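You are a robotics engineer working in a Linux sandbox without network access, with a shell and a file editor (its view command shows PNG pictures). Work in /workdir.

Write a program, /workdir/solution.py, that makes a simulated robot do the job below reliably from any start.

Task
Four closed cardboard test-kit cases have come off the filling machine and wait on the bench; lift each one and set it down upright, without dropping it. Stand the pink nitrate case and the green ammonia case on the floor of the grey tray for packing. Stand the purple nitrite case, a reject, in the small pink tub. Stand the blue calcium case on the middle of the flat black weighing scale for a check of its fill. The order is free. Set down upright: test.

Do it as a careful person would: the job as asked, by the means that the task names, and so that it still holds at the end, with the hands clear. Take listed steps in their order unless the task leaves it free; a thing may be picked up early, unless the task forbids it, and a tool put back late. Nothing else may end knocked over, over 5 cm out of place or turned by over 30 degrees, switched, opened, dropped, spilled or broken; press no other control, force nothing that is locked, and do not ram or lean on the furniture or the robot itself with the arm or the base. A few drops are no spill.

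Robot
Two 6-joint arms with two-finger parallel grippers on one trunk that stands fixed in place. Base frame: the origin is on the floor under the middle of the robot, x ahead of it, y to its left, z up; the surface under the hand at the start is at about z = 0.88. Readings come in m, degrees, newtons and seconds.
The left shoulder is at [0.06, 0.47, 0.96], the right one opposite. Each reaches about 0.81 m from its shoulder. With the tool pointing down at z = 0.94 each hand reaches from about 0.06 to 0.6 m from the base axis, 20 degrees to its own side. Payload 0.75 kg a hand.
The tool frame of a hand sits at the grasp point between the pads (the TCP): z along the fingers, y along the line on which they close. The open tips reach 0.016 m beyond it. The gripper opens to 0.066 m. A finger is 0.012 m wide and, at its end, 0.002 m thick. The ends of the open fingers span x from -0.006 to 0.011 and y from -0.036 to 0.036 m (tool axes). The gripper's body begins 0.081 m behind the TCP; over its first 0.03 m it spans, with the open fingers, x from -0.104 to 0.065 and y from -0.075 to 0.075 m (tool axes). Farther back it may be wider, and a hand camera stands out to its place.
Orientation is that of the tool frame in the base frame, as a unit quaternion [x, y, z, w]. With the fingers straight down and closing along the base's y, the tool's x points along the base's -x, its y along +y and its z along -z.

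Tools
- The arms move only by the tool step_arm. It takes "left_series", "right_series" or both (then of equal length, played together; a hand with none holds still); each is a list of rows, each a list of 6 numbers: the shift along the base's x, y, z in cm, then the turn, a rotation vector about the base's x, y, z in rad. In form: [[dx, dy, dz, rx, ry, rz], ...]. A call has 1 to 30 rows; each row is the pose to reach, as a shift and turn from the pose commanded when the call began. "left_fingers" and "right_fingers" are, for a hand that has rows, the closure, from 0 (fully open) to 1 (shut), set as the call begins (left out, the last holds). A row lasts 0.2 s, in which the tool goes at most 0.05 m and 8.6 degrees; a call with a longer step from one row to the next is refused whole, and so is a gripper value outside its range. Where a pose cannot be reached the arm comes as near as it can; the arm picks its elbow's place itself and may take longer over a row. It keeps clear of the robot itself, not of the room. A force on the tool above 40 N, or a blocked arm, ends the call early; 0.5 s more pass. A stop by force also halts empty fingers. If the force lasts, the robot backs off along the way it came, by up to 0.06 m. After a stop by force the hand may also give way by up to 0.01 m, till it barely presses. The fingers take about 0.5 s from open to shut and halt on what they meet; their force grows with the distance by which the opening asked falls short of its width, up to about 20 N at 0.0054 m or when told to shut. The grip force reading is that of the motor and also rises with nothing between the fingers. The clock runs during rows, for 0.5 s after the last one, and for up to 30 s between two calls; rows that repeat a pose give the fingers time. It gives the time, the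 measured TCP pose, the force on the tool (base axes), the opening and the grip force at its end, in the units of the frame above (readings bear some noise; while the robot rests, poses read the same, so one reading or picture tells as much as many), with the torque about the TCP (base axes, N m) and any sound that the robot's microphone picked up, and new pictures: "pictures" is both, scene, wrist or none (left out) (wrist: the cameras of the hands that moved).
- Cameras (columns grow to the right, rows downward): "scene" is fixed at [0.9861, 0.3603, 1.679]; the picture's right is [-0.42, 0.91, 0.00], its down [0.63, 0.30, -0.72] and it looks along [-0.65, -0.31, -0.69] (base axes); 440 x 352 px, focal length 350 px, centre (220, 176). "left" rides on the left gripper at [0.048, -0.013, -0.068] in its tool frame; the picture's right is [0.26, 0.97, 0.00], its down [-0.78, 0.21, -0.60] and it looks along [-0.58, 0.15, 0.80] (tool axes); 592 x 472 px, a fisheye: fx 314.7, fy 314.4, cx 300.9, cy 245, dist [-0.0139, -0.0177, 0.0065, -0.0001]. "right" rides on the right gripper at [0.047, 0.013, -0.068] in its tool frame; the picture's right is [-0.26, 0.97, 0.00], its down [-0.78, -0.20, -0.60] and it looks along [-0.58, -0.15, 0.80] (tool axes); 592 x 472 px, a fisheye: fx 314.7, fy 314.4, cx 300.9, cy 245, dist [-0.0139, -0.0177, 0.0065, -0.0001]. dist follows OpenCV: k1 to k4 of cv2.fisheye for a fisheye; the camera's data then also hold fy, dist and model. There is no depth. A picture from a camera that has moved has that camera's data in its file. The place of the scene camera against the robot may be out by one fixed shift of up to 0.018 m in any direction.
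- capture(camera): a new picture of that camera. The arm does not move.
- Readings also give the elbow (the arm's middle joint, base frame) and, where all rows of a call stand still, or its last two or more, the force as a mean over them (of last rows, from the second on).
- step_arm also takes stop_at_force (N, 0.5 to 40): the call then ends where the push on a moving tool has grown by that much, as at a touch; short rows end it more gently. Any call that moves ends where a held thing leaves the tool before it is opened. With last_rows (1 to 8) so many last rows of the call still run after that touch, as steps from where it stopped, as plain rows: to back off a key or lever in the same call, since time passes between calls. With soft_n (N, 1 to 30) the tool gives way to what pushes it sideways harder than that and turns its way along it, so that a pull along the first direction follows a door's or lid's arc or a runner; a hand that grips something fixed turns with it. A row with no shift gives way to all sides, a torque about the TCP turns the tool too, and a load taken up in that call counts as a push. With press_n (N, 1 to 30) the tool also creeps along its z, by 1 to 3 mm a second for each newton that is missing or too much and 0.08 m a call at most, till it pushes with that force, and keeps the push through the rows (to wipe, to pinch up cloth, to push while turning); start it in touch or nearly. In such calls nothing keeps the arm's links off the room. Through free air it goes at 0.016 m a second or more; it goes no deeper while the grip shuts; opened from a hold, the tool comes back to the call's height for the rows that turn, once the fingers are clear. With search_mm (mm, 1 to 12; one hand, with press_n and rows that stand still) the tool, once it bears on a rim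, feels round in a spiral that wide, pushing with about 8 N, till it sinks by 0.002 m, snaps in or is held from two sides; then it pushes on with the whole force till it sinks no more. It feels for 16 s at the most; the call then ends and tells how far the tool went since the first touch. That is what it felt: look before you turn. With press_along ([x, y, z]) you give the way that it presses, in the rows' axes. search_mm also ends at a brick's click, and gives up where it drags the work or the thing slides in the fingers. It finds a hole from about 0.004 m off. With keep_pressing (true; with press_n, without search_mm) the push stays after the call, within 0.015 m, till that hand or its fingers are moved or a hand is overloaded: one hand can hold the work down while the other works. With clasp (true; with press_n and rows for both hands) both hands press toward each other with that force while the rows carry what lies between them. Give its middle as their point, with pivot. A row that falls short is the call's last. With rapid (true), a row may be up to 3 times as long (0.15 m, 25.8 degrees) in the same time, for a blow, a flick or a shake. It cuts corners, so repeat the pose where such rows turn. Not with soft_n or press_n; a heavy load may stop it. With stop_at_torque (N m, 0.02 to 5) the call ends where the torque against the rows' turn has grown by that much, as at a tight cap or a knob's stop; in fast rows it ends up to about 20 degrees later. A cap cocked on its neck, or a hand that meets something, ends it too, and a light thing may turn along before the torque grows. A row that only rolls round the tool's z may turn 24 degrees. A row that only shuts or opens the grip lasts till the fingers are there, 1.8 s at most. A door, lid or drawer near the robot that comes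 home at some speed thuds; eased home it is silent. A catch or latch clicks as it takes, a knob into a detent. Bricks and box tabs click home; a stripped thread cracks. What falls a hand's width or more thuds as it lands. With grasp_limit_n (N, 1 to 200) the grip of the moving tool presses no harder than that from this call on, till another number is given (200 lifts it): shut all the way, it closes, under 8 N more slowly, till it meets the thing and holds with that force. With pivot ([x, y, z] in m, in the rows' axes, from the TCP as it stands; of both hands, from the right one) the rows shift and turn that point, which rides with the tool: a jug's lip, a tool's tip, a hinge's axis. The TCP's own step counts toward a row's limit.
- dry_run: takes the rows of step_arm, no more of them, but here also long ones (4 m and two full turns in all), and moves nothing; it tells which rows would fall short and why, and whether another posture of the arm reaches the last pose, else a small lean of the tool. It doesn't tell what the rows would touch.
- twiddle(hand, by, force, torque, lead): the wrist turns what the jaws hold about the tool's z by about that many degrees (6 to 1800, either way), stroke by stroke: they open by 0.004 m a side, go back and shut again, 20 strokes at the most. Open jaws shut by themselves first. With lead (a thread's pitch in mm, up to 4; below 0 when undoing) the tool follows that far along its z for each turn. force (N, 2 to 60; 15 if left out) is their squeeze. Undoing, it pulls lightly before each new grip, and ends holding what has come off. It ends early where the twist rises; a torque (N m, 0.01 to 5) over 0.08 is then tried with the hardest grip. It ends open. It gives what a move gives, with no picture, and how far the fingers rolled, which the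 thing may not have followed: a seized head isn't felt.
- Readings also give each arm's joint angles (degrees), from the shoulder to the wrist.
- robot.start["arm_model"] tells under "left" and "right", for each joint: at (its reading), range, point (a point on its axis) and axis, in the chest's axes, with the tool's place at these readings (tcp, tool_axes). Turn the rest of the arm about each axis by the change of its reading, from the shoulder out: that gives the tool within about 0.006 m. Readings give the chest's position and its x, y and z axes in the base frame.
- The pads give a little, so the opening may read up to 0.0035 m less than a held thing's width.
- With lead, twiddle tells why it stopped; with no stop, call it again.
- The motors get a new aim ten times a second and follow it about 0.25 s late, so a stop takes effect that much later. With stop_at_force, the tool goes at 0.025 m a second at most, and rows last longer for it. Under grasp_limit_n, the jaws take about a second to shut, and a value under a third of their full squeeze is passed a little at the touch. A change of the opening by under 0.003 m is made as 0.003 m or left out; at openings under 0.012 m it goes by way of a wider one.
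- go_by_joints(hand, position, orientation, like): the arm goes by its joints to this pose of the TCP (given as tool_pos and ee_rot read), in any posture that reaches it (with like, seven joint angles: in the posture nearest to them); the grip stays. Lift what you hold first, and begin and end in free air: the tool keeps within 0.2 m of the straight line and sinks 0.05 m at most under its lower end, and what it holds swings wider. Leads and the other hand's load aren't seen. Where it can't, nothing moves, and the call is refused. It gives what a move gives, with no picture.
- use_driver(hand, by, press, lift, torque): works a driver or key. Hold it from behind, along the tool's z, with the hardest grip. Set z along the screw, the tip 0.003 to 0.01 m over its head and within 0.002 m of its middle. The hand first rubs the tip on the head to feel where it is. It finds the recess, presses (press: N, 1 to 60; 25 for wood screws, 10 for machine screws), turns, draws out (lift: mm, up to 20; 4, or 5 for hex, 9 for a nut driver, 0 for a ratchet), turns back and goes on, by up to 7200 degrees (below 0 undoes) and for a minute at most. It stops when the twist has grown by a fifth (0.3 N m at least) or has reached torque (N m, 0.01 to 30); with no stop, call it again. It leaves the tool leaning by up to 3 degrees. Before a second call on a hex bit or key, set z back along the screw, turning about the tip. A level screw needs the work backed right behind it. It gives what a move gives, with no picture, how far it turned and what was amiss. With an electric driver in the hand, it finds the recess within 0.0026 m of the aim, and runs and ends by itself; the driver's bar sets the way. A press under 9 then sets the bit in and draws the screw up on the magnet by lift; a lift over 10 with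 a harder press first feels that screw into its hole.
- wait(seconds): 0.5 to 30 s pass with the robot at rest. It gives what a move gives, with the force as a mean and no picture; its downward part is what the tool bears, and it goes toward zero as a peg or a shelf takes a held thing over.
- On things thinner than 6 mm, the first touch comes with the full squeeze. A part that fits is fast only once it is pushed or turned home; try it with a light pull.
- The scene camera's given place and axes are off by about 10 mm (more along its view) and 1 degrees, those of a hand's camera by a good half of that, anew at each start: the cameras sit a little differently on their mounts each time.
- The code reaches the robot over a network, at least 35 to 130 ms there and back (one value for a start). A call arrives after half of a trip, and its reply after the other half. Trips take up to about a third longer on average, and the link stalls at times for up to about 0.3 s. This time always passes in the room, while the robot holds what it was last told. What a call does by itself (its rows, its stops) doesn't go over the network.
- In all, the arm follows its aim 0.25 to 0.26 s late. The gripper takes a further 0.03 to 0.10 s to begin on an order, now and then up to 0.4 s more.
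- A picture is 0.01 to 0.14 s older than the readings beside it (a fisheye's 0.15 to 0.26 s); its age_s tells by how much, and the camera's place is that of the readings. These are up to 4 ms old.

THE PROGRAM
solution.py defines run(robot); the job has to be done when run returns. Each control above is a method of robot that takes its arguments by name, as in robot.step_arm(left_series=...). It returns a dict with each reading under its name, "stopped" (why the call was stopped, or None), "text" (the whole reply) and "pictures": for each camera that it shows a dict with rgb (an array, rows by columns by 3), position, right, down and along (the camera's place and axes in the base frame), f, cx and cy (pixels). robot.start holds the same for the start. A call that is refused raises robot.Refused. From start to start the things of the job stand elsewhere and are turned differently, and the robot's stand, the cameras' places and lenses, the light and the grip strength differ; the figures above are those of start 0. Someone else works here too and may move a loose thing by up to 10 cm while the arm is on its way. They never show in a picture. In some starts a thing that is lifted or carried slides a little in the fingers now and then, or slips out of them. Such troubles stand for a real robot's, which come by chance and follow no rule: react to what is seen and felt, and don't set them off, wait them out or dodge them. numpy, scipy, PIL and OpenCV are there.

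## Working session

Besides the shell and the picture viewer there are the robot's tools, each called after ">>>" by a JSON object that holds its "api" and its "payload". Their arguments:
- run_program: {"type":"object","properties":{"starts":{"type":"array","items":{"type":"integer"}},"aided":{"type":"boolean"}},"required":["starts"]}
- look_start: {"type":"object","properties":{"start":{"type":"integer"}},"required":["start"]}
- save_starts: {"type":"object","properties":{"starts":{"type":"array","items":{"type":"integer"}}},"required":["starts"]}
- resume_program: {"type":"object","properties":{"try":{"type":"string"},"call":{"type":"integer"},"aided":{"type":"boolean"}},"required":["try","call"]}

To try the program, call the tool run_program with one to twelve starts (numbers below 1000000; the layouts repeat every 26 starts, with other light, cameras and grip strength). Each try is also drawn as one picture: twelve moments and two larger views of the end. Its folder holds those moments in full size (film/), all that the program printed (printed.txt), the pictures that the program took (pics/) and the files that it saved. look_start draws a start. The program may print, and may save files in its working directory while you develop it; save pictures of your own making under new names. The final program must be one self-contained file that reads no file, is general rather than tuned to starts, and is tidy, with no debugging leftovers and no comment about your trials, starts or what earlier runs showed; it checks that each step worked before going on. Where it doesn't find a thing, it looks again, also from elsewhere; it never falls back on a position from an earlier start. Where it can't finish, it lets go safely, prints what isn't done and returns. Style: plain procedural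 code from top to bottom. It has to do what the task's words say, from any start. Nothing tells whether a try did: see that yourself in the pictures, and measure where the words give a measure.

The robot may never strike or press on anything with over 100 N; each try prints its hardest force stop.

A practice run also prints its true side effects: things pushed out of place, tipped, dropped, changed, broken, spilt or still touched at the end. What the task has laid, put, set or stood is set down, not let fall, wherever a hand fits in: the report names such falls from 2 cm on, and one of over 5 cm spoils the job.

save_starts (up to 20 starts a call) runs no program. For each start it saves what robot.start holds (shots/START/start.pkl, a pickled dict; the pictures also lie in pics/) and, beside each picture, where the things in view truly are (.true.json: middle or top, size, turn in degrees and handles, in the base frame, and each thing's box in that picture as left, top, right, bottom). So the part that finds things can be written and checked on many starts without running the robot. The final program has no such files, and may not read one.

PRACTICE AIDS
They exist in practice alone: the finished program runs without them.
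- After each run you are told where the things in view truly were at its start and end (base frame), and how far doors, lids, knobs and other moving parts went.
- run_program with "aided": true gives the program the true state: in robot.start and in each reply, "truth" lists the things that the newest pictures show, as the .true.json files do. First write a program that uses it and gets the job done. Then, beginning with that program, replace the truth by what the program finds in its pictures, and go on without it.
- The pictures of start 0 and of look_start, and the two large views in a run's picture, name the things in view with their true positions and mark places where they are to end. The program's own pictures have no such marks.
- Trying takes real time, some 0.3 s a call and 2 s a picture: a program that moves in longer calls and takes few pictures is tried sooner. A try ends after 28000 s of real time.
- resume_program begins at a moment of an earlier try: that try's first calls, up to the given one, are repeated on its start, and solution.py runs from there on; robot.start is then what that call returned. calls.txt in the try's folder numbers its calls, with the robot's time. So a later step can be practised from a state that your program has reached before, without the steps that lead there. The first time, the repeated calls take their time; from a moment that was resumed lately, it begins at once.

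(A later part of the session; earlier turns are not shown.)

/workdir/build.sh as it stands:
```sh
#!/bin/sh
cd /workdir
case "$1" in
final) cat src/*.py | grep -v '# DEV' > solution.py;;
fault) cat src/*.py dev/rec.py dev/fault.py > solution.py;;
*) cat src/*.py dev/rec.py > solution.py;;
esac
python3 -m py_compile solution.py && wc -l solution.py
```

```bash
cd /workdir && ./build.sh final && diff dev/final_012.py solution.py; grep -nE 'DEV|open\(|pickle|truth|print\(' solution.py; awk '{ if (length($0)>m) m=length($0) } END {print "longest line", m}' solution.py; cp solution.py dev/final_015.py
```

```text
1358 solution.py
869c869
<     """The share of spots along a thing's edges that the fixed camera shows as before; None if too few are known."""
---
>     """The share of distinct spots along a thing's edges that the fixed camera shows as before; None if too few."""
878c878,880
<     return np.mean(2 * (now * before).sum((1, 2)) > 0.8 * (now ** 2 + before ** 2).sum((1, 2)))
---
>     common, contrast = 2 * (now * before).sum((1, 2)), (now ** 2 + before ** 2).sum((1, 2))
>     alike = (common > 0.7 * contrast)[contrast > 0.15]
>     return alike.mean() if len(alike) >= 10 else None
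896c898
<     moved = {name for name, share in same.items() if share is not None and share < 0.6}
---
>     moved = {name for name, share in same.items() if share is not None and share < (0.4 if name in cell.vouched else 0.6)}
1246a1249
>     A nearly straight arm lags more, and would answer sideways corrections with jumps in height.
1248a1252,1253
>     straight = length(posture(arm, arm.pos, arm.rot).wrist - arm.shoulder) > 0.92 * (arm.upper + arm.fore)
>     most_lag, steer_above = (0.045, 0.05) if straight else (0.03, 0.008)
1252c1257
<         if gap < down_to or lag > np.interp(gap, [0.004, 0.015], [0.007, 0.03]) or not holding(arm):
---
>         if gap < down_to or lag > np.interp(gap, [0.004, 0.015], [0.007, most_lag]) or not holding(arm):
1256c1261
<         steer = float(gap > 0.008)
---
>         steer = float(gap > steer_above)
1259c1264
<         lag = lag + drop - sunk if sunk < 0.002 else 0.0
---
>         lag = lag + drop - max(sunk, 0) if sunk < 0.002 else 0.0
1262c1267
<     return gap
---
>     return place_of(arm)[2] - end[2]
1273c1278
<     return lower(cell, plan, -0.012) < 0.02 and holding(plan.arm)
---
>     return lower(cell, plan, -0.012) < 0.015 and holding(plan.arm)
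1358:            print(f"Not done: the {name} case was not seen standing at its place, the {GOALS[name]}.")
longest line 125
```

>>> {"api": "run_program", "payload": {"starts": [213,214,215,217,218,220,222,223,224,225,227,228]}}

```text
start 213: the program ran to its end; ended at 259 s after 134 calls; force stops 0; side effects: none; picture: runs/015_start213/film.png
truly, at the start (base frame, m): nitrate test kit middle [0.29, -0.339, 0.94], turned 16.0 degrees; grey tray top [0.383, -0.05, 0.883], turned 81.0 degrees; ammonia test kit middle [0.298, 0.215, 0.94], turned -49.0 degrees; nitrite test kit middle [0.352, 0.33, 0.94], turned -37.0 degrees; pink tub top [0.45, 0.2, 0.883], turned -180.0 degrees; calcium test kit middle [0.479, -0.309, 0.94], turned 130.0 degrees; bench scale pan top [0.622, -0.05, 0.898], turned 90.0 degrees; grey tray middle [0.383, -0.05, 0.93], turned 81.0 degrees; pink tub middle [0.45, 0.2, 0.92], turned -180.0 degrees; drill driver direction switch middle [0.622, 0.238, 1.044], slid to -0.005 (shut -0.005, open 0.005); drill driver middle [0.628, 0.244, 1.02], turned -15.0 degrees; drill driver trigger middle [0.634, 0.264, 1.033], slid to -0.0 (shut 0.0, open 0.008); assembly bench second drawer middle [0.445, 0.195, 0.768], slid to 0.0 (shut 0.0, open 0.34); pencil middle [0.53, -0.22, 0.884], turned 95.0 degrees; drill driver chuck middle [0.652, 0.332, 1.08], turned to 0.0 degrees (shut 0.0, open 360.0); drill battery middle [0.633, 0.262, 0.905], turned -15.0 degrees
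truly, at the end (base frame, m): nitrate test kit middle [0.375, -0.108, 0.944], turned -8.0 degrees; ammonia test kit middle [0.393, 0.009, 0.944], turned -30.0 degrees; nitrite test kit middle [0.454, 0.199, 0.944], turned 1.0 degrees; calcium test kit middle [0.621, -0.05, 0.958], turned -141.0 degrees; pink tub middle [0.45, 0.2, 0.92], turned 180.0 degrees; drill driver chuck middle [0.652, 0.332, 1.08], turned to 0.0 degrees (shut 0.0, open 360.0); drill driver direction switch middle [0.622, 0.238, 1.044], slid to -0.005 (shut -0.005, open 0.005); drill driver trigger middle [0.634, 0.264, 1.033], slid to -0.0 (shut 0.0, open 0.008); drill driver middle [0.628, 0.244, 1.02], turned -15.0 degrees
truly, parts that move: drill driver direction switch slides from -5 (shut) to 5 (open) mm: -5 at the start, -5 to -5 on the way, -5 at the end; drill driver trigger slides from 0 (shut) to 8 (open) mm: -0 at the start, -0 to -0 on the way, -0 at the end; assembly bench second drawer slides from 0 (shut) to 340 (open) mm: 0 at the start, 0 to 0 on the way, 0 at the end; drill driver chuck turns from 0 (shut) to 360 (open) degrees: 0 at the start, 0 to 0 on the way, 0 at the end; assembly bench third drawer slides from 0 (shut) to 340 (open) mm: 0 at the start, 0 to 0 on the way, 0 at the end; bench scale tare button slides from 0 (shut) to 2 (open) mm: -0 at the start, -0 to -0 on the way, -0 at the end; spare ball valve handle turns from 0 (shut) to 90 (open) degrees: 0 at the start, 0 to 0 on the way, 0 at the end; butt hinge leaf turns from 0 (shut) to 175 (open) degrees: -0 at the start, -0 to -0 on the way, -0 at the end

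start 214: the program ran to its end; ended at 196 s after 79 calls; force stops 0; side effects: none; picture: runs/015_start214/film.png
truly, at the start (base frame, m): nitrate test kit middle [0.307, -0.312, 0.94], turned 9.0 degrees; grey tray top [0.412, -0.079, 0.883], turned -89.0 degrees; ammonia test kit middle [0.314, 0.168, 0.94], turned 106.0 degrees; nitrite test kit middle [0.284, 0.4, 0.94], turned 178.0 degrees; pink tub top [0.466, 0.191, 0.883], turned 172.0 degrees; calcium test kit middle [0.426, -0.348, 0.94], turned -161.0 degrees; bench scale pan top [0.622, -0.05, 0.898], turned 90.0 degrees; grey tray middle [0.412, -0.079, 0.93], turned -89.0 degrees; pink tub middle [0.466, 0.191, 0.92], turned 172.0 degrees; pencil middle [0.53, -0.22, 0.884], turned 95.0 degrees; drill driver direction switch middle [0.622, 0.238, 1.044], slid to -0.005 (shut -0.005, open 0.005); assembly bench second drawer middle [0.445, 0.195, 0.768], slid to 0.0 (shut 0.0, open 0.34); drill driver middle [0.628, 0.244, 1.02], turned -15.0 degrees; drill driver trigger middle [0.634, 0.264, 1.033], slid to -0.0 (shut 0.0, open 0.008); bench scale middle [0.64, -0.05, 0.889], turned 90.0 degrees; assembly bench third drawer middle [0.445, -0.295, 0.768], slid to 0.0 (shut 0.0, open 0.34)
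truly, at the end (base frame, m): nitrate test kit middle [0.307, -0.312, 0.94], turned 9.0 degrees; grey tray top [0.412, -0.079, 0.883], turned -89.0 degrees; ammonia test kit middle [0.314, 0.168, 0.94], turned 106.0 degrees; nitrite test kit middle [0.469, 0.188, 0.944], turned 172.0 degrees; calcium test kit middle [0.426, -0.348, 0.94], turned -161.0 degrees; bench scale pan top [0.622, -0.05, 0.898], turned 90.0 degrees; pink tub middle [0.467, 0.19, 0.92], turned 171.0 degrees; drill driver chuck middle [0.652, 0.332, 1.08], turned to 0.0 degrees (shut 0.0, open 360.0); drill driver direction switch middle [0.622, 0.238, 1.044], slid to -0.005 (shut -0.005, open 0.005); drill driver trigger middle [0.634, 0.264, 1.033], slid to -0.0 (shut 0.0, open 0.008); drill driver middle [0.628, 0.244, 1.02], turned -15.0 degrees; grey tray middle [0.412, -0.079, 0.93], turned -89.0 degrees
truly, parts that move: drill driver direction switch slides from -5 (shut) to 5 (open) mm: -5 at the start, -5 to -5 on the way, -5 at the end; assembly bench second drawer slides from 0 (shut) to 340 (open) mm: 0 at the start, 0 to 0 on the way, 0 at the end; drill driver trigger slides from 0 (shut) to 8 (open) mm: -0 at the start, -0 to -0 on the way, -0 at the end; assembly bench third drawer slides from 0 (shut) to 340 (open) mm: 0 at the start, 0 to 0 on the way, 0 at the end; drill driver chuck turns from 0 (shut) to 360 (open) degrees: 0 at the start, 0 to 0 on the way, 0 at the end; drill driver battery release button slides from 0 (shut) to 4 (open) mm: -0 at the start, -0 to -0 on the way, -0 at the end; assembly bench first drawer slides from 0 (shut) to 340 (open) mm: 0 at the start, 0 to 0 on the way, 0 at the end; bench scale tare button slides from 0 (shut) to 2 (open) mm: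 -0 at the start, -0 to -0 on the way, -0 at the end
Not done: the nitrate case was not seen standing at its place, the tray.
Not done: the ammonia case was not seen standing at its place, the tray.
Not done: the calcium case was not seen standing at its place, the scale.

start 215: the program ran to its end; ended at 254 s after 125 calls; force stops 0; side effects: none; picture: runs/015_start215/film.png
truly, at the start (base frame, m): nitrate test kit middle [0.307, -0.295, 0.94], turned 120.0 degrees; grey tray top [0.331, -0.077, 0.883], turned 93.0 degrees; ammonia test kit middle [0.297, 0.185, 0.94], turned 36.0 degrees; nitrite test kit middle [0.359, 0.358, 0.94], turned -15.0 degrees; pink tub top [0.45, 0.2, 0.883], turned -180.0 degrees; calcium test kit middle [0.451, -0.393, 0.94], turned -159.0 degrees; bench scale pan top [0.622, -0.05, 0.898], turned 90.0 degrees; grey tray middle [0.331, -0.077, 0.93], turned 93.0 degrees; pink tub middle [0.45, 0.2, 0.92], turned -180.0 degrees; pencil middle [0.53, -0.22, 0.884], turned 95.0 degrees; assembly bench second drawer middle [0.445, 0.195, 0.768], slid to 0.0 (shut 0.0, open 0.34); drill driver direction switch middle [0.621, 0.238, 1.044], slid to -0.005 (shut -0.005, open 0.005); drill driver middle [0.628, 0.244, 1.02], turned -15.0 degrees; drill driver trigger middle [0.634, 0.265, 1.033], slid to -0.0 (shut 0.0, open 0.008); assembly bench third drawer middle [0.445, -0.295, 0.768], slid to 0.0 (shut 0.0, open 0.34); bench scale middle [0.64, -0.05, 0.889], turned 90.0 degrees
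truly, at the end (base frame, m): nitrate test kit middle [0.338, -0.133, 0.944], turned 3.0 degrees; grey tray top [0.332, -0.077, 0.883], turned 93.0 degrees; ammonia test kit middle [0.329, -0.018, 0.944], turned -87.0 degrees; nitrite test kit middle [0.45, 0.201, 0.944], turned 0.0 degrees; calcium test kit middle [0.625, -0.049, 0.958], turned -141.0 degrees; bench scale pan top [0.622, -0.05, 0.898], turned 90.0 degrees; pink tub middle [0.451, 0.199, 0.92], turned 180.0 degrees; grey tray middle [0.332, -0.077, 0.93], turned 93.0 degrees; drill driver chuck middle [0.652, 0.332, 1.08], turned to 0.0 degrees (shut 0.0, open 360.0); drill driver direction switch middle [0.621, 0.238, 1.044], slid to -0.005 (shut -0.005, open 0.005); drill driver trigger middle [0.634, 0.265, 1.033], slid to -0.0 (shut 0.0, open 0.008); drill driver middle [0.628, 0.244, 1.02], turned -15.0 degrees
truly, parts that move: assembly bench second drawer slides from 0 (shut) to 340 (open) mm: 0 at the start, 0 to 0 on the way, 0 at the end; drill driver direction switch slides from -5 (shut) to 5 (open) mm: -5 at the start, -5 to -5 on the way, -5 at the end; drill driver trigger slides from 0 (shut) to 8 (open) mm: -0 at the start, -0 to -0 on the way, -0 at the end; assembly bench third drawer slides from 0 (shut) to 340 (open) mm: 0 at the start, 0 to 0 on the way, 0 at the end; drill driver chuck turns from 0 (shut) to 360 (open) degrees: 0 at the start, 0 to 0 on the way, 0 at the end; drill driver battery release button slides from 0 (shut) to 4 (open) mm: -0 at the start, -0 to -0 on the way, -0 at the end; spare ball valve handle turns from 0 (shut) to 90 (open) degrees: 0 at the start, 0 to 0 on the way, 0 at the end; assembly bench fourth drawer slides from 0 (shut) to 340 (open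) mm: 0 at the start, 0 to 0 on the way, 0 at the end

start 217: the program ran to its end; ended at 313 s after 148 calls; force stops 0; side effects: none; picture: runs/015_start217/film.png
truly, at the start (base frame, m): nitrate test kit middle [0.315, -0.288, 0.94], turned -45.0 degrees; grey tray top [0.391, -0.008, 0.883], turned 88.0 degrees; ammonia test kit middle [0.302, 0.265, 0.94], turned 106.0 degrees; nitrite test kit middle [0.304, 0.383, 0.94], turned 129.0 degrees; pink tub top [0.462, 0.258, 0.883], turned -92.0 degrees; calcium test kit middle [0.446, -0.243, 0.94], turned -163.0 degrees; bench scale pan top [0.622, 0.0, 0.898], turned 90.0 degrees; grey tray middle [0.391, -0.008, 0.93], turned 88.0 degrees; pink tub middle [0.462, 0.258, 0.92], turned -92.0 degrees; drill driver direction switch middle [0.622, 0.288, 1.044], slid to -0.005 (shut -0.005, open 0.005); pencil middle [0.53, -0.17, 0.884], turned 95.0 degrees; drill driver middle [0.628, 0.294, 1.02], turned -15.0 degrees; assembly bench second drawer middle [0.445, 0.245, 0.768], slid to 0.0 (shut 0.0, open 0.34); drill driver trigger middle [0.634, 0.314, 1.033], slid to -0.0 (shut 0.0, open 0.008); assembly bench third drawer middle [0.445, -0.245, 0.768], slid to 0.0 (shut 0.0, open 0.34); drill battery middle [0.633, 0.312, 0.905], turned -15.0 degrees
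truly, at the end (base frame, m): nitrate test kit middle [0.39, -0.067, 0.944], turned -2.0 degrees; grey tray top [0.391, -0.008, 0.883], turned 88.0 degrees; ammonia test kit middle [0.393, 0.051, 0.944], turned 178.0 degrees; nitrite test kit middle [0.465, 0.256, 0.944], turned 89.0 degrees; pink tub top [0.462, 0.258, 0.883], turned -92.0 degrees; calcium test kit middle [0.615, -0.002, 0.958], turned -122.0 degrees; pink tub middle [0.462, 0.258, 0.92], turned -92.0 degrees; drill driver direction switch middle [0.622, 0.288, 1.044], slid to -0.005 (shut -0.005, open 0.005); drill driver chuck middle [0.652, 0.382, 1.08], turned to 0.0 degrees (shut 0.0, open 360.0); drill driver middle [0.628, 0.294, 1.02], turned -15.0 degrees; drill driver trigger middle [0.634, 0.314, 1.033], slid to -0.0 (shut 0.0, open 0.008)
truly, parts that move: drill driver direction switch slides from -5 (shut) to 5 (open) mm: -5 at the start, -5 to -5 on the way, -5 at the end; assembly bench second drawer slides from 0 (shut) to 340 (open) mm: 0 at the start, 0 to 0 on the way, 0 at the end; drill driver trigger slides from 0 (shut) to 8 (open) mm: -0 at the start, -0 to -0 on the way, -0 at the end; assembly bench third drawer slides from 0 (shut) to 340 (open) mm: 0 at the start, 0 to 0 on the way, 0 at the end; drill driver chuck turns from 0 (shut) to 360 (open) degrees: 0 at the start, 0 to 0 on the way, 0 at the end; drill driver battery release button slides from 0 (shut) to 4 (open) mm: -0 at the start, -0 to -0 on the way, -0 at the end; assembly bench fourth drawer slides from 0 (shut) to 340 (open) mm: 0 at the start, 0 to 0 on the way, 0 at the end; bench scale tare button slides from 0 (shut) to 2 (open) mm: -0 at the start, -0 to -0 on the way, -0 at the end

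start 218: the program ran to its end; ended at 269 s after 133 calls; force stops 0; side effects: none; picture: runs/015_start218/film.png
truly, at the start (base frame, m): nitrate test kit middle [0.324, -0.333, 0.94], turned -34.0 degrees; grey tray top [0.4, 0.0, 0.883], turned 90.0 degrees; ammonia test kit middle [0.306, 0.239, 0.94], turned 90.0 degrees; nitrite test kit middle [0.302, 0.427, 0.94], turned -16.0 degrees; pink tub top [0.441, 0.27, 0.883], turned 91.0 degrees; calcium test kit middle [0.444, -0.205, 0.94], turned -170.0 degrees; bench scale pan top [0.622, 0.0, 0.898], turned 90.0 degrees; grey tray middle [0.4, 0.0, 0.93], turned 90.0 degrees; pink tub middle [0.441, 0.27, 0.92], turned 91.0 degrees; pencil middle [0.53, -0.17, 0.884], turned 95.0 degrees; drill driver direction switch middle [0.622, 0.288, 1.044], slid to -0.005 (shut -0.005, open 0.005); drill driver middle [0.628, 0.294, 1.02], turned -15.0 degrees; drill driver trigger middle [0.634, 0.314, 1.033], slid to -0.0 (shut 0.0, open 0.008); assembly bench second drawer middle [0.445, 0.245, 0.768], slid to 0.0 (shut 0.0, open 0.34); assembly bench third drawer middle [0.445, -0.245, 0.768], slid to 0.0 (shut 0.0, open 0.34); drill battery middle [0.633, 0.312, 0.905], turned -15.0 degrees
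truly, at the end (base frame, m): nitrate test kit middle [0.401, -0.056, 0.944], turned 0.0 degrees; ammonia test kit middle [0.4, 0.058, 0.944], turned 180.0 degrees; nitrite test kit middle [0.442, 0.269, 0.944], turned -88.0 degrees; pink tub top [0.441, 0.27, 0.883], turned 91.0 degrees; calcium test kit middle [0.621, -0.001, 0.958], turned -132.0 degrees; pink tub middle [0.441, 0.27, 0.92], turned 91.0 degrees; drill driver direction switch middle [0.622, 0.288, 1.044], slid to -0.005 (shut -0.005, open 0.005); drill driver middle [0.628, 0.294, 1.02], turned -15.0 degrees; drill driver chuck middle [0.652, 0.382, 1.08], turned to 0.0 degrees (shut 0.0, open 360.0); drill driver trigger middle [0.634, 0.314, 1.033], slid to -0.0 (shut 0.0, open 0.008)
truly, parts that move: drill driver direction switch slides from -5 (shut) to 5 (open) mm: -5 at the start, -5 to -5 on the way, -5 at the end; drill driver trigger slides from 0 (shut) to 8 (open) mm: -0 at the start, -0 to -0 on the way, -0 at the end; assembly bench second drawer slides from 0 (shut) to 340 (open) mm: 0 at the start, 0 to 0 on the way, 0 at the end; assembly bench third drawer slides from 0 (shut) to 340 (open) mm: 0 at the start, 0 to 0 on the way, 0 at the end; drill driver chuck turns from 0 (shut) to 360 (open) degrees: 0 at the start, 0 to 0 on the way, 0 at the end; assembly bench fourth drawer slides from 0 (shut) to 340 (open) mm: 0 at the start, 0 to 0 on the way, 0 at the end; spare ball valve handle turns from 0 (shut) to 90 (open) degrees: 0 at the start, 0 to 0 on the way, 0 at the end; bench scale tare button slides from 0 (shut) to 2 (open) mm: -0 at the start, -0 to -0 on the way, -0 at the end

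start 220: the program ran to its end; ended at 272 s after 134 calls; force stops 0; side effects: none; picture: runs/015_start220/film.png
truly, at the start (base frame, m): nitrate test kit middle [0.3, -0.239, 0.94], turned -97.0 degrees; grey tray top [0.4, 0.0, 0.883], turned 90.0 degrees; ammonia test kit middle [0.292, 0.238, 0.94], turned 49.0 degrees; nitrite test kit middle [0.326, 0.464, 0.94], turned 60.0 degrees; pink tub top [0.466, 0.315, 0.883], turned -2.0 degrees; calcium test kit middle [0.511, -0.367, 0.94], turned 109.0 degrees; bench scale pan top [0.622, 0.0, 0.898], turned 90.0 degrees; pink tub middle [0.466, 0.315, 0.92], turned -2.0 degrees; grey tray middle [0.4, 0.0, 0.93], turned 90.0 degrees; drill driver direction switch middle [0.622, 0.288, 1.044], slid to -0.005 (shut -0.005, open 0.005); drill driver middle [0.628, 0.294, 1.02], turned -15.0 degrees; drill driver trigger middle [0.634, 0.314, 1.033], slid to -0.0 (shut 0.0, open 0.008); pencil middle [0.53, -0.17, 0.884], turned 95.0 degrees; drill driver chuck middle [0.652, 0.382, 1.08], turned to 0.0 degrees (shut 0.0, open 360.0); assembly bench second drawer middle [0.445, 0.245, 0.768], slid to 0.0 (shut 0.0, open 0.34); drill battery middle [0.633, 0.312, 0.905], turned -15.0 degrees
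truly, at the end (base frame, m): nitrate test kit middle [0.402, -0.057, 0.944], turned -180.0 degrees; ammonia test kit middle [0.404, 0.057, 0.944], turned 179.0 degrees; nitrite test kit middle [0.47, 0.313, 0.944], turned -1.0 degrees; calcium test kit middle [0.623, 0.0, 0.958], turned -129.0 degrees; pink tub middle [0.468, 0.315, 0.92], turned -2.0 degrees; drill driver direction switch middle [0.622, 0.288, 1.044], slid to -0.005 (shut -0.005, open 0.005); drill driver chuck middle [0.652, 0.382, 1.08], turned to 0.0 degrees (shut 0.0, open 360.0); drill driver middle [0.628, 0.294, 1.02], turned -15.0 degrees; drill driver trigger middle [0.634, 0.314, 1.033], slid to -0.0 (shut 0.0, open 0.008)
truly, parts that move: drill driver direction switch slides from -5 (shut) to 5 (open) mm: -5 at the start, -5 to -5 on the way, -5 at the end; drill driver trigger slides from 0 (shut) to 8 (open) mm: -0 at the start, -0 to -0 on the way, -0 at the end; drill driver chuck turns from 0 (shut) to 360 (open) degrees: 0 at the start, 0 to 0 on the way, 0 at the end; assembly bench second drawer slides from 0 (shut) to 340 (open) mm: 0 at the start, 0 to 0 on the way, 0 at the end; assembly bench third drawer slides from 0 (shut) to 340 (open) mm: 0 at the start, 0 to 0 on the way, 0 at the end; spare ball valve handle turns from 0 (shut) to 90 (open) degrees: 0 at the start, 0 to 0 on the way, 0 at the end; hot glue gun power switch turns from -7 (shut) to 7 (open) degrees: -7 at the start, -7 to -7 on the way, -7 at the end; hot glue gun trigger slides from 0 (shut) to 12 (open) mm: -0 at the start, -0 to -0 on the way, -0 at the end

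start 222: the program ran to its end; ended at 261 s after 139 calls; force stops 1, the hardest at 40 N; side effects: none; picture: runs/015_start222/film.png
truly, at the start (base frame, m): nitrate test kit middle [0.419, -0.32, 0.94], turned -84.0 degrees; grey tray top [0.357, -0.018, 0.883], turned 179.0 degrees; ammonia test kit middle [0.298, 0.231, 0.94], turned -18.0 degrees; nitrite test kit middle [0.391, 0.379, 0.94], turned 17.0 degrees; pink tub top [0.463, 0.213, 0.883], turned -172.0 degrees; calcium test kit middle [0.445, -0.225, 0.94], turned 161.0 degrees; bench scale pan top [0.622, 0.0, 0.898], turned 90.0 degrees; grey tray middle [0.357, -0.018, 0.93], turned 179.0 degrees; pink tub middle [0.463, 0.213, 0.92], turned -172.0 degrees; pencil middle [0.53, -0.17, 0.884], turned 95.0 degrees; assembly bench second drawer middle [0.445, 0.245, 0.768], slid to 0.0 (shut 0.0, open 0.34); drill driver direction switch middle [0.622, 0.288, 1.044], slid to -0.005 (shut -0.005, open 0.005); assembly bench third drawer middle [0.445, -0.245, 0.768], slid to 0.0 (shut 0.0, open 0.34); drill driver middle [0.628, 0.294, 1.02], turned -15.0 degrees; drill driver trigger middle [0.634, 0.314, 1.033], slid to -0.0 (shut 0.0, open 0.008); bench scale middle [0.64, 0.0, 0.889], turned 90.0 degrees
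truly, at the end (base frame, m): nitrate test kit middle [0.298, -0.016, 0.944], turned -91.0 degrees; grey tray top [0.357, -0.018, 0.883], turned 179.0 degrees; ammonia test kit middle [0.42, -0.023, 0.944], turned -71.0 degrees; nitrite test kit middle [0.467, 0.211, 0.944], turned 6.0 degrees; calcium test kit middle [0.619, 0.003, 0.958], turned -120.0 degrees; bench scale pan top [0.622, 0.0, 0.898], turned 90.0 degrees; pink tub middle [0.464, 0.213, 0.92], turned -172.0 degrees; drill driver direction switch middle [0.622, 0.288, 1.044], slid to -0.005 (shut -0.005, open 0.005); drill driver chuck middle [0.652, 0.382, 1.08], turned to 0.0 degrees (shut 0.0, open 360.0); drill driver middle [0.628, 0.294, 1.02], turned -15.0 degrees; drill driver trigger middle [0.634, 0.314, 1.033], slid to -0.0 (shut 0.0, open 0.008)
truly, parts that move: assembly bench second drawer slides from 0 (shut) to 340 (open) mm: 0 at the start, 0 to 0 on the way, 0 at the end; drill driver direction switch slides from -5 (shut) to 5 (open) mm: -5 at the start, -5 to -5 on the way, -5 at the end; assembly bench third drawer slides from 0 (shut) to 340 (open) mm: 0 at the start, 0 to 0 on the way, 0 at the end; drill driver trigger slides from 0 (shut) to 8 (open) mm: -0 at the start, -0 to -0 on the way, -0 at the end; drill driver chuck turns from 0 (shut) to 360 (open) degrees: 0 at the start, 0 to 0 on the way, 0 at the end; bench scale tare button slides from 0 (shut) to 2 (open) mm: -0 at the start, -0 to -0 on the way, -0 at the end; moisture meter power switch turns from -7 (shut) to 7 (open) degrees: -7 at the start, -7 to -7 on the way, -7 at the end; butt hinge leaf turns from 0 (shut) to 175 (open) degrees: -0 at the start, -0 to -0 on the way, -0 at the end

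start 223: the program ran to its end; ended at 274 s after 133 calls; force stops 0; side effects: none; picture: runs/015_start223/film.png
truly, at the start (base frame, m): nitrate test kit middle [0.282, -0.361, 0.94], turned 93.0 degrees; grey tray top [0.368, -0.115, 0.883], turned 88.0 degrees; ammonia test kit middle [0.329, 0.126, 0.94], turned 111.0 degrees; nitrite test kit middle [0.377, 0.357, 0.94], turned -137.0 degrees; pink tub top [0.464, 0.164, 0.883], turned 88.0 degrees; calcium test kit middle [0.392, -0.376, 0.94], turned -74.0 degrees; bench scale pan top [0.622, -0.1, 0.898], turned 90.0 degrees; grey tray middle [0.368, -0.115, 0.93], turned 88.0 degrees; pink tub middle [0.464, 0.164, 0.92], turned 88.0 degrees; pencil middle [0.53, -0.27, 0.884], turned 95.0 degrees; drill driver direction switch middle [0.622, 0.188, 1.044], slid to -0.005 (shut -0.005, open 0.005); assembly bench second drawer middle [0.445, 0.145, 0.768], slid to 0.0 (shut 0.0, open 0.34); drill driver middle [0.628, 0.194, 1.02], turned -15.0 degrees; drill driver trigger middle [0.634, 0.214, 1.033], slid to -0.0 (shut 0.0, open 0.008); assembly bench third drawer middle [0.445, -0.345, 0.768], slid to 0.0 (shut 0.0, open 0.34); bench scale middle [0.64, -0.1, 0.889], turned 90.0 degrees
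truly, at the end (base frame, m): nitrate test kit middle [0.367, -0.172, 0.944], turned -1.0 degrees; grey tray top [0.368, -0.115, 0.883], turned 88.0 degrees; ammonia test kit middle [0.372, -0.058, 0.944], turned 138.0 degrees; nitrite test kit middle [0.465, 0.163, 0.944], turned 89.0 degrees; pink tub top [0.464, 0.164, 0.883], turned 88.0 degrees; calcium test kit middle [0.616, -0.098, 0.958], turned -139.0 degrees; grey tray middle [0.368, -0.115, 0.93], turned 88.0 degrees; pink tub middle [0.464, 0.164, 0.92], turned 88.0 degrees; drill driver chuck middle [0.652, 0.282, 1.08], turned to 0.0 degrees (shut 0.0, open 360.0); pencil middle [0.53, -0.27, 0.884], turned 95.0 degrees; drill driver direction switch middle [0.622, 0.188, 1.044], slid to -0.005 (shut -0.005, open 0.005)
truly, parts that move: drill driver direction switch slides from -5 (shut) to 5 (open) mm: -5 at the start, -5 to -5 on the way, -5 at the end; assembly bench second drawer slides from 0 (shut) to 340 (open) mm: 0 at the start, 0 to 0 on the way, 0 at the end; drill driver trigger slides from 0 (shut) to 8 (open) mm: -0 at the start, -0 to -0 on the way, -0 at the end; assembly bench third drawer slides from 0 (shut) to 340 (open) mm: 0 at the start, 0 to 0 on the way, 0 at the end; drill driver chuck turns from 0 (shut) to 360 (open) degrees: 0 at the start, 0 to 0 on the way, 0 at the end; drill driver battery release button slides from 0 (shut) to 4 (open) mm: -0 at the start, -0 to -0 on the way, -0 at the end; assembly bench fourth drawer slides from 0 (shut) to 340 (open) mm: 0 at the start, 0 to 0 on the way, 0 at the end; bench scale tare button slides from 0 (shut) to 2 (open) mm: -0 at the start, -0 to -0 on the way, -0 at the end

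start 224: the program ran to its end; ended at 270 s after 140 calls; force stops 0; side effects: none; picture: runs/015_start224/film.png
truly, at the start (base frame, m): nitrate test kit middle [0.336, -0.334, 0.94], turned 86.0 degrees; grey tray top [0.4, 0.0, 0.883], turned 90.0 degrees; ammonia test kit middle [0.292, 0.267, 0.94], turned 103.0 degrees; nitrite test kit middle [0.309, 0.396, 0.94], turned 164.0 degrees; pink tub top [0.452, 0.235, 0.883], turned -178.0 degrees; calcium test kit middle [0.461, -0.339, 0.94], turned -97.0 degrees; bench scale pan top [0.622, 0.0, 0.898], turned 90.0 degrees; grey tray middle [0.4, 0.0, 0.93], turned 90.0 degrees; pink tub middle [0.452, 0.235, 0.92], turned -178.0 degrees; pencil middle [0.53, -0.17, 0.884], turned 95.0 degrees; assembly bench third drawer middle [0.445, -0.245, 0.768], slid to 0.0 (shut 0.0, open 0.34); drill driver direction switch middle [0.622, 0.288, 1.044], slid to -0.005 (shut -0.005, open 0.005); assembly bench second drawer middle [0.445, 0.245, 0.768], slid to 0.0 (shut 0.0, open 0.34); drill driver middle [0.628, 0.294, 1.02], turned -15.0 degrees; bench scale middle [0.64, 0.0, 0.889], turned 90.0 degrees; drill driver trigger middle [0.634, 0.314, 1.033], slid to -0.0 (shut 0.0, open 0.008)
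truly, at the end (base frame, m): nitrate test kit middle [0.4, -0.058, 0.944], turned 0.0 degrees; ammonia test kit middle [0.401, 0.061, 0.944], turned 179.0 degrees; nitrite test kit middle [0.453, 0.234, 0.944], turned -178.0 degrees; calcium test kit middle [0.618, -0.004, 0.958], turned -130.0 degrees; pink tub middle [0.454, 0.234, 0.92], turned -179.0 degrees; drill driver direction switch middle [0.622, 0.288, 1.044], slid to -0.005 (shut -0.005, open 0.005); drill driver middle [0.628, 0.294, 1.02], turned -15.0 degrees; drill driver chuck middle [0.652, 0.382, 1.08], turned to 0.0 degrees (shut 0.0, open 360.0); drill driver trigger middle [0.634, 0.314, 1.033], slid to -0.0 (shut 0.0, open 0.008)
truly, parts that move: assembly bench third drawer slides from 0 (shut) to 340 (open) mm: 0 at the start, 0 to 0 on the way, 0 at the end; drill driver direction switch slides from -5 (shut) to 5 (open) mm: -5 at the start, -5 to -5 on the way, -5 at the end; assembly bench second drawer slides from 0 (shut) to 340 (open) mm: 0 at the start, 0 to 0 on the way, 0 at the end; drill driver trigger slides from 0 (shut) to 8 (open) mm: -0 at the start, -0 to -0 on the way, -0 at the end; drill driver chuck turns from 0 (shut) to 360 (open) degrees: 0 at the start, 0 to 0 on the way, 0 at the end; assembly bench fourth drawer slides from 0 (shut) to 340 (open) mm: 0 at the start, 0 to 0 on the way, 0 at the end; hot glue gun trigger slides from 0 (shut) to 12 (open) mm: -0 at the start, -0 to -0 on the way, -0 at the end; hot glue gun power switch turns from -7 (shut) to 7 (open) degrees: -7 at the start, -7 to -7 on the way, -7 at the end

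start 225: the program ran to its end; ended at 280 s after 144 calls; force stops 0; side effects: none; picture: runs/015_start225/film.png
truly, at the start (base frame, m): nitrate test kit middle [0.369, -0.401, 0.94], turned -55.0 degrees; grey tray top [0.444, -0.087, 0.883], turned -86.0 degrees; ammonia test kit middle [0.352, 0.179, 0.94], turned -64.0 degrees; nitrite test kit middle [0.351, 0.421, 0.94], turned 165.0 degrees; pink tub top [0.516, 0.249, 0.883], turned -104.0 degrees; calcium test kit middle [0.509, -0.301, 0.94], turned -19.0 degrees; bench scale pan top [0.672, -0.05, 0.898], turned 90.0 degrees; grey tray middle [0.444, -0.087, 0.93], turned -86.0 degrees; pink tub middle [0.516, 0.249, 0.92], turned -104.0 degrees; pencil middle [0.58, -0.22, 0.884], turned 95.0 degrees; assembly bench second drawer middle [0.495, 0.195, 0.768], slid to 0.0 (shut 0.0, open 0.34); drill driver direction switch middle [0.672, 0.238, 1.044], slid to -0.005 (shut -0.005, open 0.005); drill driver middle [0.678, 0.244, 1.02], turned -15.0 degrees; assembly bench third drawer middle [0.495, -0.295, 0.768], slid to 0.0 (shut 0.0, open 0.34); drill driver trigger middle [0.684, 0.264, 1.033], slid to -0.0 (shut 0.0, open 0.008)
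truly, at the end (base frame, m): nitrate test kit middle [0.446, -0.143, 0.944], turned 4.0 degrees; ammonia test kit middle [0.421, -0.034, 0.944], turned -65.0 degrees; nitrite test kit middle [0.519, 0.248, 0.944], turned 77.0 degrees; pink tub top [0.516, 0.249, 0.883], turned -104.0 degrees; calcium test kit middle [0.672, -0.047, 0.958], turned 30.0 degrees; bench scale pan top [0.672, -0.05, 0.898], turned 90.0 degrees; pink tub middle [0.516, 0.249, 0.92], turned -104.0 degrees
truly, parts that move: assembly bench second drawer slides from 0 (shut) to 340 (open) mm: 0 at the start, 0 to 0 on the way, 0 at the end; drill driver direction switch slides from -5 (shut) to 5 (open) mm: -5 at the start, -5 to -5 on the way, -5 at the end; assembly bench third drawer slides from 0 (shut) to 340 (open) mm: 0 at the start, 0 to 0 on the way, 0 at the end; drill driver trigger slides from 0 (shut) to 8 (open) mm: -0 at the start, -0 to -0 on the way, -0 at the end; drill driver chuck turns from 0 (shut) to 360 (open) degrees: 0 at the start, 0 to 0 on the way, 0 at the end; assembly bench fourth drawer slides from 0 (shut) to 340 (open) mm: 0 at the start, 0 to 0 on the way, 0 at the end; spare ball valve handle turns from 0 (shut) to 90 (open) degrees: 0 at the start, 0 to 0 on the way, 0 at the end; moisture meter power switch turns from -7 (shut) to 7 (open) degrees: -7 at the start, -7 to -7 on the way, -7 at the end

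start 227: the program ran to its end; ended at 255 s after 130 calls; force stops 0; side effects: none; picture: runs/015_start227/film.png
truly, at the start (base frame, m): nitrate test kit middle [0.361, -0.266, 0.94], turned -141.0 degrees; grey tray top [0.4, 0.0, 0.883], turned 90.0 degrees; ammonia test kit middle [0.291, 0.283, 0.94], turned -23.0 degrees; nitrite test kit middle [0.289, 0.417, 0.94], turned 16.0 degrees; pink tub top [0.455, 0.263, 0.883], turned -179.0 degrees; calcium test kit middle [0.52, -0.314, 0.94], turned 113.0 degrees; bench scale pan top [0.622, 0.0, 0.898], turned 90.0 degrees; grey tray middle [0.4, 0.0, 0.93], turned 90.0 degrees; pink tub middle [0.455, 0.263, 0.92], turned -179.0 degrees; pencil middle [0.53, -0.17, 0.884], turned 95.0 degrees; drill driver direction switch middle [0.622, 0.288, 1.044], slid to -0.005 (shut -0.005, open 0.005); drill driver middle [0.628, 0.294, 1.02], turned -15.0 degrees; drill driver trigger middle [0.634, 0.314, 1.033], slid to -0.0 (shut 0.0, open 0.008); assembly bench second drawer middle [0.445, 0.245, 0.768], slid to 0.0 (shut 0.0, open 0.34); assembly bench third drawer middle [0.445, -0.245, 0.768], slid to 0.0 (shut 0.0, open 0.34); drill driver chuck middle [0.652, 0.382, 1.08], turned to 0.0 degrees (shut 0.0, open 360.0)
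truly, at the end (base frame, m): nitrate test kit middle [0.399, -0.056, 0.944], turned -179.0 degrees; ammonia test kit middle [0.4, 0.063, 0.944], turned -9.0 degrees; nitrite test kit middle [0.458, 0.264, 0.944], turned 2.0 degrees; calcium test kit middle [0.622, -0.003, 0.958], turned -130.0 degrees; bench scale pan top [0.622, 0.0, 0.898], turned 90.0 degrees; pink tub middle [0.457, 0.263, 0.92], turned -179.0 degrees; drill driver direction switch middle [0.622, 0.288, 1.044], slid to -0.005 (shut -0.005, open 0.005); drill driver middle [0.628, 0.294, 1.02], turned -15.0 degrees; drill driver chuck middle [0.652, 0.382, 1.08], turned to 0.0 degrees (shut 0.0, open 360.0); drill driver trigger middle [0.634, 0.314, 1.033], slid to -0.0 (shut 0.0, open 0.008)
truly, parts that move: drill driver direction switch slides from -5 (shut) to 5 (open) mm: -5 at the start, -5 to -5 on the way, -5 at the end; drill driver trigger slides from 0 (shut) to 8 (open) mm: -0 at the start, -0 to -0 on the way, -0 at the end; assembly bench second drawer slides from 0 (shut) to 340 (open) mm: 0 at the start, 0 to 0 on the way, 0 at the end; assembly bench third drawer slides from 0 (shut) to 340 (open) mm: 0 at the start, 0 to 0 on the way, 0 at the end; drill driver chuck turns from 0 (shut) to 360 (open) degrees: 0 at the start, 0 to 0 on the way, 0 at the end; spare ball valve handle turns from 0 (shut) to 90 (open) degrees: 0 at the start, 0 to 0 on the way, 0 at the end; butt hinge leaf turns from 0 (shut) to 175 (open) degrees: -0 at the start, -0 to -0 on the way, -0 at the end; moisture meter power switch turns from -7 (shut) to 7 (open) degrees: -7 at the start, -7 to -7 on the way, -7 at the end

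start 228: the program ran to its end; ended at 265 s after 137 calls; force stops 0; side effects: none; picture: runs/015_start228/film.png
truly, at the start (base frame, m): nitrate test kit middle [0.432, -0.26, 0.94], turned -96.0 degrees; grey tray top [0.4, -0.05, 0.883], turned 90.0 degrees; ammonia test kit middle [0.282, 0.209, 0.94], turned 124.0 degrees; nitrite test kit middle [0.393, 0.399, 0.94], turned 95.0 degrees; pink tub top [0.468, 0.205, 0.883], turned 0.0 degrees; calcium test kit middle [0.423, -0.377, 0.94], turned 6.0 degrees; bench scale pan top [0.622, -0.05, 0.898], turned 90.0 degrees; grey tray middle [0.4, -0.05, 0.93], turned 90.0 degrees; pink tub middle [0.468, 0.205, 0.92], turned 0.0 degrees; pencil middle [0.53, -0.22, 0.884], turned 95.0 degrees; drill driver direction switch middle [0.621, 0.238, 1.044], slid to -0.005 (shut -0.005, open 0.005); assembly bench second drawer middle [0.445, 0.195, 0.768], slid to 0.0 (shut 0.0, open 0.34); drill driver middle [0.628, 0.244, 1.02], turned -15.0 degrees; drill driver trigger middle [0.634, 0.265, 1.033], slid to -0.0 (shut 0.0, open 0.008); bench scale middle [0.64, -0.05, 0.889], turned 90.0 degrees; assembly bench third drawer middle [0.445, -0.295, 0.768], slid to 0.0 (shut 0.0, open 0.34)
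truly, at the end (base frame, m): nitrate test kit middle [0.4, -0.107, 0.944], turned -180.0 degrees; ammonia test kit middle [0.403, 0.009, 0.944], turned 149.0 degrees; nitrite test kit middle [0.469, 0.206, 0.944], turned -180.0 degrees; calcium test kit middle [0.619, -0.047, 0.958], turned 49.0 degrees; pink tub middle [0.468, 0.205, 0.92], turned 0.0 degrees; drill driver chuck middle [0.652, 0.332, 1.08], turned to 0.0 degrees (shut 0.0, open 360.0); drill driver direction switch middle [0.621, 0.238, 1.044], slid to -0.005 (shut -0.005, open 0.005); drill driver trigger middle [0.634, 0.265, 1.033], slid to -0.0 (shut 0.0, open 0.008); drill driver middle [0.628, 0.244, 1.02], turned -15.0 degrees
truly, parts that move: drill driver direction switch slides from -5 (shut) to 5 (open) mm: -5 at the start, -5 to -5 on the way, -5 at the end; assembly bench second drawer slides from 0 (shut) to 340 (open) mm: 0 at the start, 0 to 0 on the way, 0 at the end; drill driver trigger slides from 0 (shut) to 8 (open) mm: -0 at the start, -0 to -0 on the way, -0 at the end; assembly bench third drawer slides from 0 (shut) to 340 (open) mm: 0 at the start, 0 to 0 on the way, 0 at the end; drill driver chuck turns from 0 (shut) to 360 (open) degrees: 0 at the start, 0 to 0 on the way, 0 at the end; assembly bench fourth drawer slides from 0 (shut) to 340 (open) mm: 0 at the start, 0 to 0 on the way, 0 at the end; spare ball valve handle turns from 0 (shut) to 90 (open) degrees: 0 at the start, 0 to 0 on the way, 0 at the end; bench scale tare button slides from 0 (shut) to 2 (open) mm: -0 at the start, -0 to -0 on the way, -0 at the end
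```

View /workdir/runs/015_start214/film.png

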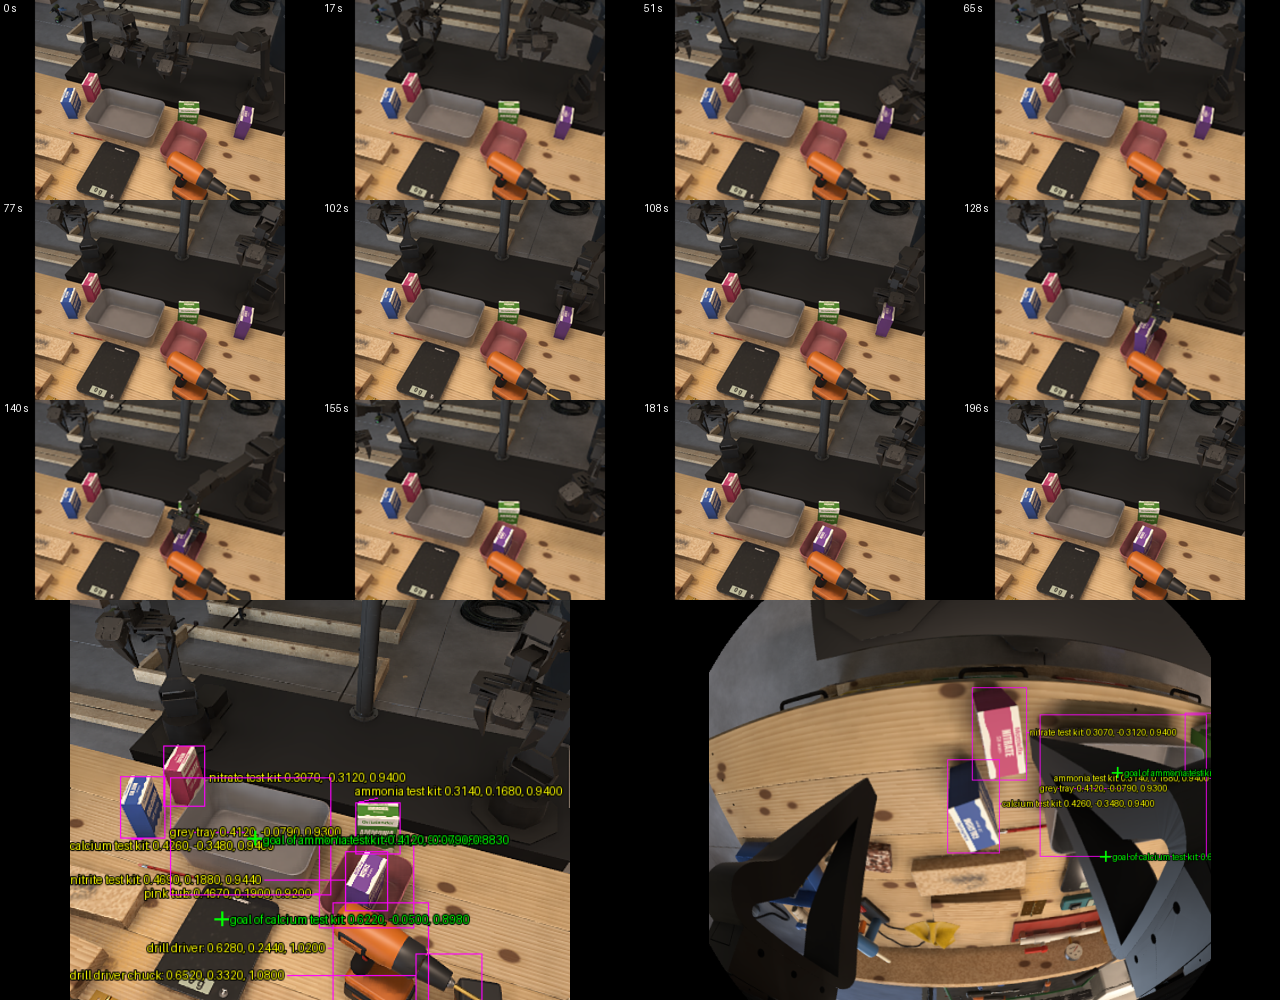

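```bash
cd /workdir; ls runs/015_start214/pics | tr '\n' ' '; cat runs/015_start214/pics/$(ls runs/015_start214/pics | grep left.json | sed -n 2p); ./build.sh
```

```text
000_left.json 000_left.png 000_right.json 000_right.png 000_scene.json 000_scene.png 002_left.json 002_left.png 002_right.json 002_right.png 005_left.json 005_left.png 005_right.json 005_right.png 007_left.json 007_left.png 007_right.json 007_right.png 010_left.json 010_left.png 010_right.json 010_right.png 012_left.json 012_left.png 012_right.json 012_right.png 013_scene.json 013_scene.png 016_left.json 016_left.png 016_right.json 016_right.png 019_left.json 019_left.png 019_right.json 019_right.png 021_left.json 021_left.png 021_right.json 021_right.png 024_left.json 024_left.png 024_right.json 024_right.png 026_left.json 026_left.png 026_right.json 026_right.png 029_left.json 029_left.png 029_right.json 029_right.png 032_left.json 032_left.png 032_right.json 032_right.png 034_left.json 034_left.png 034_right.json 034_right.png 035_left.json 035_left.png 035_right.json 035_right.png 035_scene.json 035_scene.png 040_left.json 040_left.png 040_scene.json 040_scene.png 043_left.json 043_left.png 043_scene.json 043_scene.png 048_left.json 048_left.png 048_right.json 048_right.png 048_scene.json 048_scene.png 055_left.json 055_left.png 055_right.json 055_right.png 055_scene.json 055_scene.png 063_left.json 063_left.png 063_right.json 063_right.png 063_scene.json 063_scene.png 073_left.json 073_left.png 073_scene.json 073_scene.png 075_left.json 075_left.png 075_right.json 075_right.png 078_left.json 078_left.png 078_right.json 078_right.png 080_left.json 080_left.png 080_right.json 080_right.png 082_left.json 082_left.png 082_right.json 082_right.png 085_left.json 085_left.png 085_right.json 085_right.png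 087_left.json 087_left.png 087_right.json 087_right.png 090_left.json 090_left.png 090_right.json 090_right.png 092_left.json 092_left.png 092_right.json 092_right.png 093_left.json 093_left.png 093_right.json 093_right.png 093_scene.json 093_scene.png 094_left.json 094_left.png 094_right.json 094_right.png 094_scene.json 094_scene.png {"position": [0.3328, 0.3351, 1.2422], "right": [0.1759, 0.9843, -0.0108], "down": [0.8078, -0.1382, 0.5729], "along": [0.5625, -0.1096, -0.8195], "f": 314.7, "cx": 300.9, "cy": 245.0, "fy": 314.4, "dist": [-0.0139, -0.0177, 0.0065, -0.0001], "model": "fisheye", "age_s": 0.156}1406 solution.py
```

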